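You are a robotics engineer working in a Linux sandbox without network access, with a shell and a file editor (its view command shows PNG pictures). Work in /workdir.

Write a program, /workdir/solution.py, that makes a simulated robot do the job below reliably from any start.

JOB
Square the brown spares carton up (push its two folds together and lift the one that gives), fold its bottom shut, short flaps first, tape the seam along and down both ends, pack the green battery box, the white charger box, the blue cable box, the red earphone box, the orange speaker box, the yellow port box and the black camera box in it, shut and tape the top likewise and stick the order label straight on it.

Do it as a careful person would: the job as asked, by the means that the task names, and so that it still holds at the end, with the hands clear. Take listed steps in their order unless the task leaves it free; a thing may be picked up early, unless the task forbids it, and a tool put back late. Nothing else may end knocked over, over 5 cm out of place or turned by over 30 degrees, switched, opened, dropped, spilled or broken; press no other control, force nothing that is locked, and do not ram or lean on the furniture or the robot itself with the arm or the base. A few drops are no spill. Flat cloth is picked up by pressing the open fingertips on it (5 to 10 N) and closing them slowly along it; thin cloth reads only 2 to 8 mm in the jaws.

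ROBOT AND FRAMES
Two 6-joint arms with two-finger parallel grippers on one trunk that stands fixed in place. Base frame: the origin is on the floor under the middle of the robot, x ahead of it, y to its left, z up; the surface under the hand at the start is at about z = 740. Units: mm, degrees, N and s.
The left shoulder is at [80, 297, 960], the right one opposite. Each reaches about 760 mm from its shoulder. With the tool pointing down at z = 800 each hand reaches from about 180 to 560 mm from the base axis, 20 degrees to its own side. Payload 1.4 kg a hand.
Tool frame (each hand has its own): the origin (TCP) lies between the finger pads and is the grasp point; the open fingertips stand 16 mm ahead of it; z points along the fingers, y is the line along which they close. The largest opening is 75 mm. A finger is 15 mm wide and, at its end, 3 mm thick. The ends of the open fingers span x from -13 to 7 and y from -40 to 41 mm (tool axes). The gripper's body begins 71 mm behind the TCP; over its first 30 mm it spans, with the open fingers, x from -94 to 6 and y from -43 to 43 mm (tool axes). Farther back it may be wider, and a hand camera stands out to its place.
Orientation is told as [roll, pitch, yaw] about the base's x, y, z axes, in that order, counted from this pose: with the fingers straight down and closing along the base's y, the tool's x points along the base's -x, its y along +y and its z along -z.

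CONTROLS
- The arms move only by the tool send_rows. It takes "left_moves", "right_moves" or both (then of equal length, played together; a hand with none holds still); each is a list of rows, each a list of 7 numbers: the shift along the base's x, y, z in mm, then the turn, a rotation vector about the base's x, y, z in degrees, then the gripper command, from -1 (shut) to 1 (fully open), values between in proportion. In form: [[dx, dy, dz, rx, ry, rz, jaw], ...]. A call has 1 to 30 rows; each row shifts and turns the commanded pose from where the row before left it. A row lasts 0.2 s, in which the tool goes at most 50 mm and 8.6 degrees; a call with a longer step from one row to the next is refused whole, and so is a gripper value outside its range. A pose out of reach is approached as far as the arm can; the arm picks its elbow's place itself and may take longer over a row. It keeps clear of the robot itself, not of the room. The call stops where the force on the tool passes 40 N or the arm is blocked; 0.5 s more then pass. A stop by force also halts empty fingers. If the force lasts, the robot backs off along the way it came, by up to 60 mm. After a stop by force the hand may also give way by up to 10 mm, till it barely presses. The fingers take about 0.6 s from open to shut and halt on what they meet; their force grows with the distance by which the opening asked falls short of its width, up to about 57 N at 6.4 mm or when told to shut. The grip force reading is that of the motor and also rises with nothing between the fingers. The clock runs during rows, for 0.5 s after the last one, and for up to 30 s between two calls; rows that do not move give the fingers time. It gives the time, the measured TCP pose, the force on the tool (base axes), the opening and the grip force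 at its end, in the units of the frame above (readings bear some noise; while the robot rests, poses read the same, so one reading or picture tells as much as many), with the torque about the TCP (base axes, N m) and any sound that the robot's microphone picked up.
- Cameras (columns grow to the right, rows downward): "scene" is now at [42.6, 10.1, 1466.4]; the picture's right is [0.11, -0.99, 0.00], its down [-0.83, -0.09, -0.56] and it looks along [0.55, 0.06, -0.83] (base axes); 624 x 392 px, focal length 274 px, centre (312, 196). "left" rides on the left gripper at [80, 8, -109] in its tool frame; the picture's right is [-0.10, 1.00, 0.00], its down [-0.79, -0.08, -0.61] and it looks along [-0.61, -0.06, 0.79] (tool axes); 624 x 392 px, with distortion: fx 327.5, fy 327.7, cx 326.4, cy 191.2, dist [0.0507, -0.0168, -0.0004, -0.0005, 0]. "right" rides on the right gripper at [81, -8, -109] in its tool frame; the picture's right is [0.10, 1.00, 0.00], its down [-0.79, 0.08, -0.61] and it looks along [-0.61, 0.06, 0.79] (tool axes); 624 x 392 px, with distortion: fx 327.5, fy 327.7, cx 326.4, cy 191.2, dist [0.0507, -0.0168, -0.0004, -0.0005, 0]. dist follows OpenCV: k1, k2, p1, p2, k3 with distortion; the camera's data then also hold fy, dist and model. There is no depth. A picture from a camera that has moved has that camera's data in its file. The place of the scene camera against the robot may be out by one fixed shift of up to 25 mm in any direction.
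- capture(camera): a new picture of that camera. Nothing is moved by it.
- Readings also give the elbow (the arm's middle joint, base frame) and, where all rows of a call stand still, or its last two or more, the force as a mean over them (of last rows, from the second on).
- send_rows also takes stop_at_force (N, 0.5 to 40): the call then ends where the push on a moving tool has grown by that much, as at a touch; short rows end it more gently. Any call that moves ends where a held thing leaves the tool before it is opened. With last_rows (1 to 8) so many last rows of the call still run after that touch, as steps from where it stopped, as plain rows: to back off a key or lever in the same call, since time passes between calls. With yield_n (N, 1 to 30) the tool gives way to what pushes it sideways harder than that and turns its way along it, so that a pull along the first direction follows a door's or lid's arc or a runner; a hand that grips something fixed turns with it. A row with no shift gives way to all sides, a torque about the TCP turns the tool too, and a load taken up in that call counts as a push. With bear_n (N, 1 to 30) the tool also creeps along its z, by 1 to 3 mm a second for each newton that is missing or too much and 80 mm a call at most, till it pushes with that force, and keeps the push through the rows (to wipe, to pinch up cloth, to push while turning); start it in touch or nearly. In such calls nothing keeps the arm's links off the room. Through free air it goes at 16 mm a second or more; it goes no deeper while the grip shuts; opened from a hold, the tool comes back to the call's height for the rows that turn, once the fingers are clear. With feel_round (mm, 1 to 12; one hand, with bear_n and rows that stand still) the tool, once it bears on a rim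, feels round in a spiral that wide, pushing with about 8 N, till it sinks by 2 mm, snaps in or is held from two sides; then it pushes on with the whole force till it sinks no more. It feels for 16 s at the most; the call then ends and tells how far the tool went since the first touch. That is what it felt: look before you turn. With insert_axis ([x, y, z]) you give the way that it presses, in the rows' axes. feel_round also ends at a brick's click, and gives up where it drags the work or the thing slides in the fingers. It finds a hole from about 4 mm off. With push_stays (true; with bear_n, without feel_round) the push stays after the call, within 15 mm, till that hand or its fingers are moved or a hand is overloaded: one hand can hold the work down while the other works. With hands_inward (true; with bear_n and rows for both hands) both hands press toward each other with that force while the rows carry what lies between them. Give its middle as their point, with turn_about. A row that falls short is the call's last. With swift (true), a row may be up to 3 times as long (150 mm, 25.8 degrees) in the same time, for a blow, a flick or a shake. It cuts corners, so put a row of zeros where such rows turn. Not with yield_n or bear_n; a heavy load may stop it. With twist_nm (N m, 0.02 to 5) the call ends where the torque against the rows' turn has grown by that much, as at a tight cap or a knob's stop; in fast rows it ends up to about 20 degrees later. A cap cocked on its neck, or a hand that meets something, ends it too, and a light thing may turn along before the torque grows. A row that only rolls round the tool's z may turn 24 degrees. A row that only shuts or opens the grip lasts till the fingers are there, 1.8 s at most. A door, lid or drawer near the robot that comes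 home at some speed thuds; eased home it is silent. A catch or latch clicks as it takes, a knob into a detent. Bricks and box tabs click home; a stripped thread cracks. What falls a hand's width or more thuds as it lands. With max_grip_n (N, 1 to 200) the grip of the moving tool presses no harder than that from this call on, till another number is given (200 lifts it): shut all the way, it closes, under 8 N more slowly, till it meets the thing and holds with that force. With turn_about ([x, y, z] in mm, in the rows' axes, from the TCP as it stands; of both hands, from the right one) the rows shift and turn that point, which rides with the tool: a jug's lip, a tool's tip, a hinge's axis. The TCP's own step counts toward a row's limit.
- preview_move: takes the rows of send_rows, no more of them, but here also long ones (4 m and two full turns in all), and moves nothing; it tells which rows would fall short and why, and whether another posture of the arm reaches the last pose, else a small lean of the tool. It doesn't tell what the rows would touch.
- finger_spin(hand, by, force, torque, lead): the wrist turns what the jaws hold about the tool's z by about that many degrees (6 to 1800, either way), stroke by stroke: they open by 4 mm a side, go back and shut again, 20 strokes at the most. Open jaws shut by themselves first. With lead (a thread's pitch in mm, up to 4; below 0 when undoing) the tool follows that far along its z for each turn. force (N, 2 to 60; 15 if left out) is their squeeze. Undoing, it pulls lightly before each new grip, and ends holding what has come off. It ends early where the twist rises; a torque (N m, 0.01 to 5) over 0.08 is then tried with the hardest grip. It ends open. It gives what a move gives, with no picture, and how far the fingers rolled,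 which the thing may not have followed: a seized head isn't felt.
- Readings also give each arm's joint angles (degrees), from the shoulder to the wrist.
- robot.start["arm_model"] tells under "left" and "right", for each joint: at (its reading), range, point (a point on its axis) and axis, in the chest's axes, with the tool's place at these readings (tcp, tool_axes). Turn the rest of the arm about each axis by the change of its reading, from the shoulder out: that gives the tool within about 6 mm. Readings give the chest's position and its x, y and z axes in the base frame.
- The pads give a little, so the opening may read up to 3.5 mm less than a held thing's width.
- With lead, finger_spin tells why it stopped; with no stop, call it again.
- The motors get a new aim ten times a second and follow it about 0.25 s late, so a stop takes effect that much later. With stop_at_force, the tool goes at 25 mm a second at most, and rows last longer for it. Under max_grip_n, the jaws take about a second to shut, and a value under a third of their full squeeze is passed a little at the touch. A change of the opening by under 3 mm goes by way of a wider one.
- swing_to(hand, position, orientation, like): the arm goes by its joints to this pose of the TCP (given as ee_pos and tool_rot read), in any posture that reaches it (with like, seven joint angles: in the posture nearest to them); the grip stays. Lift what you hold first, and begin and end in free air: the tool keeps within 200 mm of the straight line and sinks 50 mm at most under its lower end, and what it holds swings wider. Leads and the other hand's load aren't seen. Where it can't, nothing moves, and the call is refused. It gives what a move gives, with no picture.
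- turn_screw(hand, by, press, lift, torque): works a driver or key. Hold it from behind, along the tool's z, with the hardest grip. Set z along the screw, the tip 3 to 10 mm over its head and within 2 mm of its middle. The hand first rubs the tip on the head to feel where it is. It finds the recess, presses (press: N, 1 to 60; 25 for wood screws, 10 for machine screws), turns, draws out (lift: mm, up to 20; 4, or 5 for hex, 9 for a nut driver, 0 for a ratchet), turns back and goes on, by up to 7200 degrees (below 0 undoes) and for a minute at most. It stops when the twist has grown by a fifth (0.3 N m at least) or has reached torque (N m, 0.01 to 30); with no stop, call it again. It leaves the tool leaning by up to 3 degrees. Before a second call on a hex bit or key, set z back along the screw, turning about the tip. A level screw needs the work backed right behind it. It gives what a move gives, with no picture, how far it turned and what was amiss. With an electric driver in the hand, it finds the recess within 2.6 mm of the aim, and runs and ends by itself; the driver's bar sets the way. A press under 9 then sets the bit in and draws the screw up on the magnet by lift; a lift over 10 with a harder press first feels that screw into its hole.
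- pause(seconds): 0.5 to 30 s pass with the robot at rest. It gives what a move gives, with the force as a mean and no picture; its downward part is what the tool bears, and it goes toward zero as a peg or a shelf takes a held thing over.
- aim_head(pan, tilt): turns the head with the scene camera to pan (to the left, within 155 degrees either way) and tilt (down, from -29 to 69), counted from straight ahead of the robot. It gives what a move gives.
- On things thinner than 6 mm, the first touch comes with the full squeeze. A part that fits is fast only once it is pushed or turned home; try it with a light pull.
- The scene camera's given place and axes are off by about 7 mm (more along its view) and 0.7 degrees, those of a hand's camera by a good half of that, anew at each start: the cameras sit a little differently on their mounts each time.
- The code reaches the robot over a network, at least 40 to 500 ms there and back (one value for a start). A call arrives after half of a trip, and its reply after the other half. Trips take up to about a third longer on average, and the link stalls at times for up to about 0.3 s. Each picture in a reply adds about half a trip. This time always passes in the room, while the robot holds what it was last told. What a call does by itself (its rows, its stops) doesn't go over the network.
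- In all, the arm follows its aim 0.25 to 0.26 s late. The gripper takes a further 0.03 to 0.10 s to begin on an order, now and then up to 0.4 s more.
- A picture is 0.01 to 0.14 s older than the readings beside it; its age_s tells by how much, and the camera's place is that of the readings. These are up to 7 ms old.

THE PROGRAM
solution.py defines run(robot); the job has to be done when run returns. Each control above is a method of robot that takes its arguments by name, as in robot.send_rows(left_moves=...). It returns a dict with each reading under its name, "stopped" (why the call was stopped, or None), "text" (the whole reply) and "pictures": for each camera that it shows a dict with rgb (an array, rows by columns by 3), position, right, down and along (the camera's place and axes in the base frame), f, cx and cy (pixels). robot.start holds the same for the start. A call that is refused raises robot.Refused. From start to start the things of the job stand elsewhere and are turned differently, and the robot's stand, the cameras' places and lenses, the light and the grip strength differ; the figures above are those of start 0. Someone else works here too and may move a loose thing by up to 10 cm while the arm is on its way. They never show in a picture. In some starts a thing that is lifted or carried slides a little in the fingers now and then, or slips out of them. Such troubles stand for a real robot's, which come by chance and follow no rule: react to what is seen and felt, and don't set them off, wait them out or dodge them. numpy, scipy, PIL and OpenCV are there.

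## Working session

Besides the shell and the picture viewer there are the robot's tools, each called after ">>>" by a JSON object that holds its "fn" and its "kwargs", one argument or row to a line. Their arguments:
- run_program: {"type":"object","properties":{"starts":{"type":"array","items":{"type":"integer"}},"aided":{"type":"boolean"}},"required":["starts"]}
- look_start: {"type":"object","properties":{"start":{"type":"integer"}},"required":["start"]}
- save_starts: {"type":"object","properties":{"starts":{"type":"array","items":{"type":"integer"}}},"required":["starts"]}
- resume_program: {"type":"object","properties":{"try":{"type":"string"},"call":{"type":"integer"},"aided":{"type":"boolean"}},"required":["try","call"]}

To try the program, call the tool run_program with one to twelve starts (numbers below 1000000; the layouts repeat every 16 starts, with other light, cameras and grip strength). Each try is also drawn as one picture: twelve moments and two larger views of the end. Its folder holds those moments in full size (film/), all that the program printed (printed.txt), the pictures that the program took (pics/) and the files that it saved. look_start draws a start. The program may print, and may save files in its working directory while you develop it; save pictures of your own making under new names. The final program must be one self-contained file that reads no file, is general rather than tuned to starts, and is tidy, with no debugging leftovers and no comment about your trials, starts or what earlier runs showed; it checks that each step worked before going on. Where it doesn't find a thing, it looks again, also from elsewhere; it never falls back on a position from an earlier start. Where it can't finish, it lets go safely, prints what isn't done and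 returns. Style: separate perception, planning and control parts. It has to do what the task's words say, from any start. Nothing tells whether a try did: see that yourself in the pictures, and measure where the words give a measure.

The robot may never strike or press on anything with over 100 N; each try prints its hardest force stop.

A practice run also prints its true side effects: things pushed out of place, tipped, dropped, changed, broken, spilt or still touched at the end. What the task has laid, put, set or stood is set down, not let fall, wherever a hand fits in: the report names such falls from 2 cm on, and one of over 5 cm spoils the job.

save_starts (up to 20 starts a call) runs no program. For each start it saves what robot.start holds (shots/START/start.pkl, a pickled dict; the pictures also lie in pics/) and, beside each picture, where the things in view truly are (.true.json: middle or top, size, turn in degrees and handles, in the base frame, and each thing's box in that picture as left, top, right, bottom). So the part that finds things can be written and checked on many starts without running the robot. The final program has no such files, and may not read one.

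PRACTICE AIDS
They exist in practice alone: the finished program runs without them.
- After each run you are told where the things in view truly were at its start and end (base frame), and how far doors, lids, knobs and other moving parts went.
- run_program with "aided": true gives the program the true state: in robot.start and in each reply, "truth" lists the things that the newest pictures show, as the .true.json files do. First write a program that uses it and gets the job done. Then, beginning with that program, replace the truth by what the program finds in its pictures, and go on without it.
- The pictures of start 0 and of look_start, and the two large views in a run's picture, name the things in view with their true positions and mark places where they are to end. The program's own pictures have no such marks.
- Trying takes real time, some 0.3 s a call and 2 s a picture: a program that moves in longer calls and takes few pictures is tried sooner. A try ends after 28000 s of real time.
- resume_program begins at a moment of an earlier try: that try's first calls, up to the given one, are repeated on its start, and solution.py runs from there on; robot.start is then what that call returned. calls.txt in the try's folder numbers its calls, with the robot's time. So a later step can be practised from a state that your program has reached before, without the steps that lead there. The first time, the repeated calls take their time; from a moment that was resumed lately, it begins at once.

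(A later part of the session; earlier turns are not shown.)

```bash
cd /workdir; sed -n 301,600p p/i_job.py; cat fake.py dev.py mk.py ed.py
```

```text
                hand, place = self.slide(boxes[name])
            self.rig.pause(0.5)
            score, boxes[name] = find_box(self.look(hand), place, 120)
            trace("box", (score, boxes[name]))
            if score < 0.45:
                del boxes[name]
        raise Failed(f"the {name} box cannot be brought within reach")

    def slide(self, box):
        """Draw a box nearer with the fingertips.  Returns the hand and the box where it should have got to."""
        hand, on_top, place = self.planner.slide(box)
        self.go_alone(hand, on_top(box, 0, 45))
        score, seen = find_box(self.look(hand), box, 30)
        if score > 0.45 and np.linalg.norm(seen.pose.p - box.pose.p) < 15:
            self.rig.move(speed=40, **{hand: [on_top(seen, 0, 10), on_top(seen, 1), on_top(seen, 4), on_top(seen, 4)]})
            self.rig.move(speed=40, rest=1, **{hand: on_top(place, 4)})
            self.rig.move(speed=70, **{hand: [on_top(place), on_top(place, 0, 45)]})
        return hand, place

    # ---- squaring and turning the carton

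    def square(self):
        carton = self.world.carton
        first, last, brace, cage = self.planner.squaring(carton.ground)
        if carton.corner < 60:
            self.push_folds(first, last, brace, cage)
            begin, top = 95, 135
        else:
            last, begin, top = first, carton.corner - 5, 142
            self.go_alone("right", cage(last, begin, 0, 0, 0, 45))
            self.rig.move(right=cage(last, begin))
        # The card springs back, so it is bent well past square and held there.
        self.rig.move(speed=60, right=[cage(last, corner, np.interp(corner, (95, 125), (3, 0)), np.interp(corner, (100, 140), (8, 4)))
                                       for corner in np.linspace(begin, top, 5)])
        trace("overbent", "right")
        self.rig.pause(20)
        self.rig.move(speed=60, right=[cage(last, top - back, 0, max(3 - back / 12, 0)) for back in range(10, 51, 10)]
                      + [cage(last, top - 50, 0, 0, 30, 50)])
        self.world.carton = Carton.lying(last @ first.inv() @ carton.ground, 90)
        self.see_carton(*[Carton.lying(self.world.carton.ground, corner) for corner in (90, 65, 35, Carton.FLAT)])
        if abs(self.world.carton.corner - 92) > 9:
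            raise Failed("the carton does not stay square")

    def push_folds(self, first, last, brace, cage):
        """Push the flat carton's folds together, and lift the one that gives until the walls stand."""
        def squeeze(*states, ground=first, high=0.0, rest=0):
            self.rig.move(speed=50, turn=20, rest=rest, left=[brace(ground, max(corner, begin), force, 0, high) for corner, force in states],
                          right=[cage(ground, max(corner, begin), force) for corner, force in states])
            trace("squeezed", *HANDS)
        begin = self.world.carton.corner
        self.travel(2, left=brace(first, begin, 0, 8, 50), right=cage(first, begin, 0, 0, 12, 60))
        self.check_carton()
        self.rig.move(speed=80, left=brace(first, begin, 0, 7, 12), right=cage(first, begin, 0, 0, 12, 10))
        self.rig.move(speed=30, left=brace(first, begin, 0, 3), right=cage(first, begin, 0, 0, 12))
        trace("down", *HANDS)
        squeeze((2, 3), (2, 3), (2, 6), (2, 6), rest=1)
        if begin < 12:
            squeeze((6, 10), (12, 12), (12, 16), (12, 20), (12, 24), rest=4)
        if max(np.linalg.norm(arm.miss) for arm in self.arms.values()) > 30:
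            raise Failed("the fingers have slipped off the carton's folds")
        squeeze(*[state for state in ((16, 22), (22, 18), (30, 12), (40, 9), (50, 6), (60, 5)) if state[0] > begin])
        squeeze((60, 5), high=20)
        squeeze((70, 4), (80, 4), (95, 3.5), ground=last, high=20)
        held = cage(last, 95, 3, 8)
        self.rig.move(left=[self.arms["left"].aim, brace(last, 95, 0, 25, 40), brace(last, 95, 0, 130, 150)], right=held)

    def stand(self, up):
        """Turn the carton over between the fingertips until its top points up (1) or down (-1)."""
        for _ in range(6):
            carton = self.world.carton
            askew = abs(carton.across.yaw) > 28
            if carton.pose.R[2, 2] * up > 0.5 and not askew:
                return
            frames = (swivelling if askew else tumbling)(carton, self.work.p)
            self.carry(frames)
            held = frames[0][0].inv() @ carton.pose
            guesses = [carton.at(frames[-1][0] @ Pose(R=rot_y(more)) @ held).on_table() for more in (0, -90, 90)]
            self.world.carton = guesses[0]
            self.see_carton(*guesses[:2 if carton.flaps.max() < 60 else 3])
        raise Failed("the carton does not come to stand as it should")

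    def carry(self, frames):
        """Pinch the carton by its short walls and take it through frames."""
        pinches = self.planner.pinches(frames)

        def ways(*states):
            return {hand: [pinch(*state) for state in states] for hand, pinch in pinches.items()}
        first, last = frames[0], frames[-1]
        self.travel(2, **{hand: way[0] for hand, way in ways((*first, 0, 35)).items()})
        self.check_carton()
        self.rig.move(speed=35, **ways((*first, 0, 8), (*first, 0, 2), (*first, 2), (*first, 4), (*first, 7), (*first, 7)))
        trace("pinched", *HANDS)
        if (self.arms["right"].miss - self.arms["left"].miss) @ first[0].R[:, 1] > 30:
            raise Failed("the fingers have missed the carton's walls")
        self.rig.move(speed=80, turn=20, **ways(*[(*frame, 7) for frame in frames]))
        trace("carried", *HANDS)
        self.rig.move(speed=45, **ways((*last, 2), (*last, 0, 4), (*last, 0, 35)))

    # ---- shutting and taping an end

    def fold_short(self):
        """Fold the short flaps in, well past shut, and hold them there so that they come to rest shut."""
        lid = self.world.carton.lid
        folds = self.planner.short_folds(lid)

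        def ways(states):
            return {hand: [fold(lid, *state) for state in states] for hand, fold in folds.items()}
        self.travel(2, **{hand: way[0] for hand, way in ways(SHORT_FOLD).items()})
        self.check_carton()
        self.rig.move(speed=65, **ways(SHORT_FOLD))
        trace("overbent", *HANDS)
        self.rig.pause(12)
        self.rig.move(speed=100, **ways(SHORT_RELEASE))
        standing, self.world.carton = self.world.carton, self.world.carton.folded(90, 90, 0, 0)
        self.see_carton(self.world.carton, standing)
        if self.world.carton.flaps[standing.upper][:2].min() < 60:
            raise Failed("the short flaps do not stay down")

    def turn_seam(self):
        """Draw the carton by a long flap to where the gun can be run over it."""
        for _ in range(3):
            carton = self.world.carton
            goal = Pose((*self.work.p[:2], carton.lid.p[2]), self.work.R)
            far, turn = carton.lid.gap(goal)
            if far < 25 and turn < 7:
                return
            lids = [carton.lid.toward(goal, share) for share in np.linspace(0, 1, 5)]
            grip = self.planner.flap_grip(lids)
            self.go_alone("left", grip(lids[0], 45, 50))
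            self.rig.move(speed=80, left=grip(lids[0], 0, 50))
            if self.rig.jaws("left", 0.0, self.FULL_GRIP) > 0.7:
                trace("flap", "left")
                self.rig.move(speed=60, turn=20, rest=1, left=[grip(lid) for lid in lids])
                self.world.carton = carton.at(goal @ carton.lid.inv() @ carton.pose)
            self.rig.jaws("left", 50)
            self.rig.move(left=self.arms["left"].aim.shifted(UP * 50))
            self.see_carton(self.world.carton, carton)
        raise Failed("the carton does not follow its flap")

    def move_gun(self, place):
        for _ in range(3):
            far, turn = self.world.gun.gap(place)
            if far < 20 and turn < 8:
                return
            grasp, _ = self.planner.carry_grasp([self.world.gun, place])
            self.take_gun(grasp)
            self.put_gun(grasp, place)
            self.seek_gun()
        raise Failed("the gun does not come to lie in its place")

    def fold_long(self, lid):
        """Fold both long flaps down, and leave the left hand holding them.  Returns that hand's aim."""
        folds = self.planner.long_folds(lid)
        self.travel(2, **{hand: fold(lid, 0, 0, 40) for hand, fold in folds.items()})
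        self.check_carton()
        self.rig.move(speed=60, **{hand: fold(lid, 0, 0, 8) for hand, fold in folds.items()})
        forces = dict.fromkeys(HANDS, 4.0)
        for angle in (8, 20, 35, 50, 65, 80, 90):
            self.rig.move(speed=50, **{hand: fold(lid, angle, forces[hand], 4) for hand, fold in folds.items()})
            trace("long", angle, *HANDS)
            forces = {hand: np.clip(forces[hand] + 0.8 * arm.lacking(unit(arm.aim.push)), 2, 10) for hand, arm in self.arms.items()}
        if max(arm.miss[2] for arm in self.arms.values()) > 15:
            raise Failed("the long flaps do not go down")
        self.world.carton = self.world.carton.folded(90, 90, 90, 90)
        straddle = partial(straddling, folds["left"].args[-1], lid)
        self.rig.move(speed=40, rest=2, left=[straddle(*state) for state in STRADDLE])
        off = self.arms["right"].aim.pushing((0, 0, 0))
        self.rig.move(speed=80, right=[off, off.shifted(lid.R @ (0, -60, 40))])
        trace("held", "left")
        return self.arms["left"].aim

    def tape(self):
        lid = self.world.carton.lid
        grasp, _ = self.planner.tape_grasp(lid)
        steady = self.planner.steady(lid)

        def stroke(states):
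            return [taping(grasp, lid, *state) for state in states]

        def holding(*pushes):
            return [hold.pushing(hold.push + lid.R[:, 0] * push) for push in pushes]
        hold = self.fold_long(lid)
        self.take_gun(grasp)
        self.travel(right=stroke(TAPE_APPROACH)[0])
        self.rig.move(speed=60, rest=1, right=stroke(TAPE_APPROACH))
        trace("stroke", lid, "near")
        self.rig.move(rest=2, right=stroke(TAPE_STICK), left=holding(1, 2, 3))
        trace("stroke", lid, "stuck")
        self.rig.move(speed=35, right=stroke(TAPE_UP), left=holding(3, 1, 0))
        trace("stroke", lid, "up")
        if "rip" not in self.rig.heard:
            raise Failed("the tape has not taken on the carton")
        # The tape now holds the flaps, so the left hand can make way for the gun.
        aside = [hold.pushing(-UP * 3), hold.shifted(lid.R @ (-5, 0, 12)), hold.shifted(lid.R @ (-20, 80, 20)),
                 steady().shifted(lid.R @ (-40, 40, 25)), steady().shifted(UP * 12)]
        self.rig.move(speed=100, left=aside)
        self.rig.move(speed=40, left=[steady(2), steady(6), steady(10)])
        self.rig.move(speed=60, right=stroke(TAPE_ALONG))
        trace("stroke", lid, "along")
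        self.rig.move(speed=30, right=stroke(TAPE_ROUND), left=steady(14))
        trace("stroke", lid, "round")
        self.rig.move(speed=35, right=stroke(TAPE_DOWN), left=[steady(14, -1), steady(14, -2), steady(14, -3)])
        trace("stroke", lid, "down")
        for aim in stroke(TAPE_CUT):
            self.rig.move(turn=15, right=aim)
            if "snap" in self.rig.heard:
                break
        trace("stroke", lid, "cut")
        self.rig.move(speed=50, right=stroke(TAPE_LEAVE), left=steady(14))
        self.rig.move(speed=80, left=[steady(), steady().shifted(lid.R @ (0, 60, 60))])
        self.travel(left=resting("left"))
        self.put_gun(grasp, self.gun_parking)
        cameras, lid = self.see_carton(), self.world.carton.lid
        end = Carton.LONG / 2 + Carton.CARD
        shares = [tape_share(cameras, lid(np.linspace(*line, 40))) for line in (((-115, 0, 0), (115, 0, 0)), ((-end, 0, -6), (-end, 0, -32)))]
        trace("taped", shares)
        if min(shares) < 0.85:
            raise Failed("the tape does not cover the seam")

    # ---- packing and labelling

    def pack(self, name):
        carton = self.world.carton
        self.stage(name, carton, [])
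        chosen = self.take_box(name, lambda box: self.planner.packing(box, carton, self.packed))
        if chosen is None:
            raise Failed(f"the {name} box cannot be taken as it lies")
        hand, grasp, place = chosen
        self.check_carton()
        self.put(hand, lowering(place, grasp, carton.lid))
        self.rig.pause(0.5)
        score, box = find_box(self.look(hand), place, 30)
        trace("packed", (score, box), carton.lid.inv()(box.pose.p))
        self.packed.append(name)

    def label(self):
        label = find_label(self.look_closely("right", self.world.feeder.p, 300), self.world.feeder, 110, range(-30, 31, 3))
        if label is None:
            raise Failed("the label is not on its feeder")
        self.world.feeder = label
        place, hold, dab = self.planner.label_moves(self.world.carton.lid)

        def way(frame, states):
            return [hold(frame, *state) for state in states]
        self.travel(right=way(label, LABEL_APPROACH)[0])
        self.rig.move(speed=80, right=way(label, LABEL_APPROACH[:2]))
        self.rig.move(speed=30, rest=1, right=way(label, LABEL_APPROACH[2:]))
        trace("round label", "right")
        self.rig.move(rest=3, right=way(label, LABEL_LIFT[:1]))
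        self.rig.move(speed=80, right=way(label, LABEL_LIFT))
        self.travel(2, right=way(place, LABEL_LAY)[0], left=dab(45, 60, 60))
        self.check_carton()
        self.rig.move(speed=40, right=way(place, LABEL_LAY))
        self.rig.move(speed=50, rest=2, left=[dab(42, 0, 22), dab(42, 0, 1), dab(42, 0, 0, 5)])
        leaving = way(place, LABEL_LEAVE)
        self.rig.move(speed=40, rest=3, right=[leaving[0].opened(0), leaving[0]])
        self.rig.move(speed=30, right=leaving)
        self.travel(right=resting("right"))
        last = (42, 0)
        for spot in LABEL_DABS:
            self.rig.move(speed=70, rest=1, left=[dab(*last), dab(*last, 12), dab(*spot, 12), dab(*spot), dab(*spot, 0, 5)])
            last = spot
        self.rig.move(speed=70, left=[dab(*last), dab(*last, 60)])
        stuck = find_label(self.see_carton()[0], place, 40, range(-30, 31, 3))
        if stuck is None or abs(wrap(stuck.yaw - self.world.carton.lid.yaw, 180)) > 8:
            raise Failed("the label does not lie straight on the carton")


def run(robot):
    Job(robot).run()
# dry run with a kinematic fake robot and perfect perception: fake.py layouts [grep pattern]
import sys,io,re,contextlib
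exec(open('/workdir/plib.py').read())
FIRST=0;LAST=99;SNAP={};SKIP=();LIMIT=1e5
exec(open('/workdir/dev.py').read())
LAY=pickle.load(open('/workdir/layouts.pkl','rb'))
class Fake:
    Refused=RuntimeError
    def __init__(s,i): s.start=shot(i); s.t=0; s.job=None; s.grip={h:0 for h in HANDS}; s.w={h:75 for h in HANDS}; s.pics=0
    def reply(s):
        r=dict(stopped=None,text='',heard='rip snap'); D['n']+=1; D['time']=s.t
        for h,a in s.job.arms.items():
            q=a.wanted+slack(a.wanted,a.lead); P=a.nominal.forward(q)
            r.update({h+'_joint angles':np.insert(q,2,0),h+'_ee_pos':P.p,h+'_tool_rot':Rotation.from_matrix(P.R@TOOL_DOWN).as_euler('xyz',degrees=True),h+'_gripper_width':max(s.w[h],s.grip[h])})
        return r
    def send_rows(s,**k):
        for h in HANDS:
            if h+'_moves' in k: n=len(k[h+'_moves']); s.w[h]=(k[h+'_moves'][-1][6]+1)*37.5
        s.t+=n*.2+.8; return s.reply()
    def pause(s,seconds): s.t+=seconds; return s.reply()
class Pic:
    def without(s,*a): return s
def find_carton(c,g,r): return g[0]
def find_box(c,b,r): return 1.0,b
def find_gun(c,g,*a): return g
def find_label(c,l,*a): return l
def tape_share(*a): return 1.0
def find_board(c,t): return D['job'].world.board
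_play=Rig.play
def play(self,tracks,**o):
    worst=(99,);lim=(99,)
    for k in range(0,len(list(tracks.values())[0]),2):
        B={}
        for h,a in self.arms.items():
            aim=tracks[h][k] if h in tracks else a.aim; q=a.kin.inverse(aim.pose)
            if q is None: return _play(self,tracks,**o)
            q=q+a.give(q,aim); B[h]=a.kin.balls(q,aim.jaw)
            if h in tracks: lim=min(lim,(a.kin.margin(q),h,fmt(q)),(Solids(World().room()).clearance(B[h])-5,h,'body'))
        worst=min(worst,(between(*B.values()),k))
    if worst[0]<12: say('WARN arms %.0f'%worst[0])
    if lim[0]<0: say('WARN limit %.0f %s %s'%lim)
    _play(self,tracks,**o)
Rig.play=play
class Dry(Job):
    def look(s,name): s.rig.robot.pics+=1; return Pic()
    def calibrate(s):
        L=s.L; T=L['T']; W=s.world; c=T['carton']; s.rest()
        W.carton=Carton.lying(level(*c['centre'][:2],740,c['yaw']+90),2.2); W.table=level(*L['table']); W.board=level(*L['board'])
        for h in HANDS:
            V=s.planner.calibration_views(h); trace('views',len(V))
            for v in V: s.go_alone(h,v)
        W.gun=level(*W.table.p+(-127,-275,29),3); l=T['order label']; W.feeder=level(*l['centre'],l['yaw']+90)
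        W.boxes={n.split()[0]:Box(n.split()[0],level(*t['centre'],t['yaw']+90)) for n,t in T.items() if n.split()[0] in Box.SIZES and n.endswith('box')}
    seek_gun=seek_label=lambda s:s.rest()
    def seek_boxes(s,n): pass
    def take(s,hand,way,width,*a): s.rig.robot.grip[hand]=width; Job.take(s,hand,way,width,*a)
    def put(s,hand,way): Job.put(s,hand,way); s.rig.robot.grip[hand]=1
    def attempt(s,step): step()
def dry(i):
    r=Fake(i); r.grip['left']=1; j=r.job=Dry(r); j.L=LAY[i]; D['n']=0; t=time.process_time(); o=io.StringIO()
    with contextlib.redirect_stdout(o):
        try: j.run()
        except Exception: print('CRASH',traceback.format_exc().replace('\n','\nCRASH'))
    return o.getvalue()+'END %d: %ds %d calls %d pics cpu %d\n'%(i,r.t,D['n'],r.pics,time.process_time()-t)
if __name__=='__main__':
    from multiprocessing import Pool
    I=range(16) if sys.argv[1]=='all' else [int(i) for i in sys.argv[1].split(',')]
    for i,o in zip(I,Pool(2).imap(dry,I)):
        open('/tmp/dry%d.txt'%i,'w').write(o); step=''
        for l in o.split('\n'):
            if '== ' in l: step=l.split('== ')[1].split()[0]
            if re.search('CRASH|END|Stopped|'+(sys.argv[2] if len(sys.argv)>2 else '.'),l): print('%d:%s'%(i,step),re.sub(r'^#\d+ ','',l.split('Not done')[0])[:200])

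# ---------------------------------------------------------------- dev only
import pickle, traceback, signal, time, os
np.set_printoptions(precision=1,suppress=True,linewidth=200)
class Watchdog(BaseException): pass
class Enough(BaseException): pass
D={'t0':time.time(),'gauge':np.zeros(3),'T':{},'n':globals().get('N0',0),'job':None,'f':None,'out':None,'time':0}
def _dog():
    def bite(*a): raise Watchdog('cpu')
    try: signal.signal(signal.SIGPROF,bite); signal.setitimer(signal.ITIMER_PROF,90,5)
    except ValueError: pass
    if time.time()-D['t0']>LIMIT: raise Watchdog('real time')
def freeze(o):
    if isinstance(o,dict): return {k:freeze(v) for k,v in o.items() if k not in('robot','planner')}
    if isinstance(o,(list,tuple)): return type(o)(freeze(v) for v in o)
    if type(o).__name__ in globals() and hasattr(o,'__dict__'): return {'__c':type(o).__name__,'__d':freeze(o.__dict__)}
    return o
def thaw(o):
    if isinstance(o,dict):
        if '__c' in o: x=object.__new__(globals()[o['__c']]); x.__dict__.update(thaw(o['__d'])); return x
        return {k:thaw(v) for k,v in o.items()}
    if isinstance(o,(list,tuple)): return type(o)(thaw(v) for v in o)
    return o
def revive(state,robot):
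    job=thaw(state); job.rig.robot=robot; job.arms=job.rig.arms; job.planner=Planner(job.world,job.arms); return job
def _put(name,kw,r):
    if D['f']: pickle.dump((D['n'],name,kw,r),D['f']); D['f'].flush()
KNOWN=('time_s','left_','right_','chest','head pan','left joints','right joints','stops so far')
class Logged:
    def __init__(s,robot): s._r=robot; s.start=robot.start; s.Refused=robot.Refused; s._log('start',{},robot.start)
    def _log(s,name,kw,r):
        d=dict(r); d['pictures']={c:dict(p,rgb=cv2.imencode('.png',p['rgb'])[1]) for c,p in r.get('pictures',{}).items()}; _put(name,kw,d)
        D['time']=r.get('time_s',D['time'])
        if name not in('capture','start'):
            D['T']={}; extra=[l for l in r['text'].split('\n') if not l.startswith(KNOWN)]
            if extra: say('!!',' | '.join(extra)[:260],loud=any('heard: rip' not in e and 'heard: snap' not in e for e in extra))
        else:
            for t in r.get('truth') or []: D['T'][t['name'].replace('brown spares ','')]=t
    def __getattr__(s,name):
        fn=getattr(s._r,name)
        def call(**kw):
            D['n']+=1; _dog(); r=fn(**kw); s._log(name,kw,r); return r
        return call
def say(*a,loud=False):
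    line='#%d %ds '%(D['n'],D['time'])+' '.join(a)
    if D['out']: D['out'].write(line+'\n'); D['out'].flush()
    if loud or not D['out']: print(line)
def true_carton(T):
    P=[];N=[]
    for n,t in T.items():
        w=n.split()
        if w[0]!='carton' or n in('carton inside','carton leaflet'): continue
        if len(w)==1: N.append(('front',0)); P.append(t['centre'])
        elif w[2]=='wall': N.append((w[1],0)); P.append(t['centre'])
        else: N.append((w[1],(1 if w[2]=='top' else -1)*(50.5 if w[1] in('front','back') else 47))); P.append(t['pivot'])
    if len(P)<3: return None
    a=np.mean([180-T[n]['now'] if 'back' in n else T[n]['now'] for n in ('carton back wall','carton left wall','carton right wall') if n in T] or [90])
    e=vec(-cos(a),sin(a),0); m=vec(sin(a),cos(a),0)
    W={'front':-85*e-[0,1.75,0],'back':85*e+[0,1.75,0],'left':[120,0,0]+1.75*m,'right':[-120,0,0]-1.75*m}
    M=np.array([W[w]+[0,0,z] for w,z in N]); P=np.array(P,float)
    R=Rotation.align_vectors(P-P.mean(0),M-M.mean(0))[0].as_matrix()
    c=Carton(Pose(P.mean(0)-R@M.mean(0),R),a)
    c.named=' '.join(''.join(w[0] for w in n.split()[1:3])+'%.0f'%t['now'] for n,t in sorted(T.items(),key=lambda e:e[0].split()[::-1]) if n.endswith('flap') and abs(t['now'])>2.5)
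    return c
def _err(P,name,per,dy):
    t=[t for n,t in D['T'].items() if n.startswith(name[0]) and n.endswith(name[1])]
    return '(e%d,%d,%d/%d)'%(*np.round(P.p-D['gauge']-t[0]['centre']),round(wrap(P.yaw-t[0]['yaw']-dy,per)))+('TILT%d'%t[0]['tilt'] if t[0].get('tilt',0)>4 else '') if t else '(?)'
def fmt(o,tag=''):
    if isinstance(o,str):
        if o in HANDS and tag not in('choose','route') and D['job']: a=D['job'].arms[o]; return '%s(miss%s F%s w%.1f)'%(o[0].upper(),fmt(a.miss),a.push(),a.width)
        return o
    if isinstance(o,Box): return o.name[:3]+'%d,%d'%tuple(o.pose.p[:2])+_err(o.pose,(o.name,' box'),180,90)
    if isinstance(o,Carton):
        t=true_carton(D['T']); s='%s h%d Z%s a%d f%s'%(fmt(o.pose.p),o.lid.yaw,fmt(o.pose.R[:,2]),o.corner,fmt(o.flaps[o.upper]))
        return s+(' TRUE e%s r%s a%d %s'%(fmt(o.pose.p-D['gauge']-t.pose.p),fmt(to_rotvec(o.pose.R@t.pose.R.T)),t.corner,t.named) if t else '')
    if isinstance(o,Pose): return '%s/%d'%(fmt(o.p),o.yaw)+(_err(o,('red','gun'),360,0) if tag=='gun' else _err(o,('order','label'),180,90) if tag=='label' else '')
    if isinstance(o,Calibration):
        g,tb,_,E=o.unpack(o.x); t=true_carton(D['T'])
        if t: D['gauge']=(Carton.lying(g,2.2).pose.p-t.pose.p)*[1,1,0]
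        return 'gauge%s table%s '%(fmt(D['gauge']),fmt(tb.p))+' '.join('%s%s'%(E[h].offset,fmt(E[h].shift)) for h in HANDS)
    if isinstance(o,np.ndarray): return '['+','.join('%d'%round(v) for v in o.ravel())+']'
    if isinstance(o,(list,tuple)): return '('+' '.join(fmt(v,tag) for v in o)+')'
    if isinstance(o,(float,np.floating)): return '%.2f'%o if abs(o)<2 else '%.0f'%o
    return str(o)
def trace(tag,*a):
    if tag=='step':
        job,i,name=a; D['job']=job
        if i<FIRST or i in SKIP: return True
        _put('state',{'step':i,'job':freeze(job),'gauge':D['gauge']},{})
        if i>LAST: raise Enough()
        say('== %d'%i,name,'(real %d cpu %d)'%(time.time()-D['t0'],time.process_time())); return False
    if tag=='stroke':
        lid=a[0]; A=D['job'].arms
        say(tag,a[1],*['%s%s F%s'%(h[0],fmt(lid.inv()(A[h].pose(A[h].aim.at))),lid.R.T@A[h].push()) for h in HANDS[::-1]]); tag=a[1]
    else: say(tag,*[fmt(o,tag) for o in a],loud=tag in('failed',))
    if tag in SNAP and D['job']:
        for c in SNAP[tag]: D['job'].look(c)
        t=true_carton(D['T'])
        if t: say('   snap %s h%d Z%s a%d %s'%(fmt(t.pose.p+D['gauge']),t.lid.yaw,fmt(t.pose.R[:,2]*57),t.corner,t.named))
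_look=Worker.look
def look(self,name):
    c=_look(self,name); _put('camera',{'name':name,'pose':freeze(c.pose),'tint':c.tint,'free':cv2.imencode('.png',np.uint8(c.free))[1]},{}); return c
Worker.look=look
def run(robot):
    D['f']=open('log.pkl','wb'); D['out']=open('trace.txt','w'); D['t0']=time.time(); _dog(); robot=Logged(robot)
    if 'STATE' in globals(): S=pickle.loads(STATE); job=revive(S['job'],robot); D['gauge']=S['gauge']
    else: job=Job(robot)
    try: job.run()
    except Enough:
        if 'after' in globals(): after(job)
    except BaseException: say(traceback.format_exc()[-900:],loud=True)
    say('end real %d cpu %d'%(time.time()-D['t0'],time.process_time()),loud=True)
# mk.py final | mk.py [last=N] [from=RUN:STEP] [snap=tag:cam+cam,...] [extra=file] [skip=a,b]
import sys,glob,re,pickle,os
from lib import load
A=dict(a.split('=',1) if '=' in a else (a,1) for a in sys.argv[1:])
s=''.join(open(f).read() for f in sorted(glob.glob('/workdir/p/[a-z]_*.py')))
if 'final' in A:
    s=''.join(l for l in s.splitlines(True) if not re.search(r'(?<![\w.])trace\(',l))
else:
    first=0
    if 'from' in A:
        run,first=A['from'].split(':'); first=int(first)
        n,kw=[(n,kw) for n,fn,kw,r in load(run,False) if fn=='state' and kw['step']==first][0]
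        s+='\nN0=%d\nSTATE=%r\n'%(n,pickle.dumps(kw)); print('resume at call',n)
    snap={k:v.split('+') for k,v in (e.split(':') for e in A['snap'].split(','))} if 'snap' in A else {}
    s+='\nFIRST=%d;LAST=%s;SNAP=%r;SKIP=(%s);LIMIT=%s\n'%(first,A.get('last',99),snap,A.get('skip','-1')+',',A.get('limit',3600))+open('/workdir/dev.py').read()
    if 'extra' in A: s+=open(A['extra']).read()
compile(s,'solution.py','exec'); open('/workdir/solution.py','w').write(s); os.system('date')
def sub(f,a,b,n=1):
    f=[g for g in __import__('glob').glob('/workdir/p/'+f+'_*.py')][0] if len(f)==1 else f
    s=open(f).read(); assert s.count(a)==n,(f,a[:60],s.count(a)); open(f,'w').write(s.replace(a,b))
def cut(f,a,b,new):
    """replace from the start of a up to (not including) b"""
    f=[g for g in __import__('glob').glob('/workdir/p/'+f+'_*.py')][0] if len(f)==1 else f
    s=open(f).read(); assert s.count(a)==1,(f,a[:60],s.count(a)); i=s.index(a); j=s.index(b,i+len(a)) if b else len(s); open(f,'w').write(s[:i]+new+s[j:])
```

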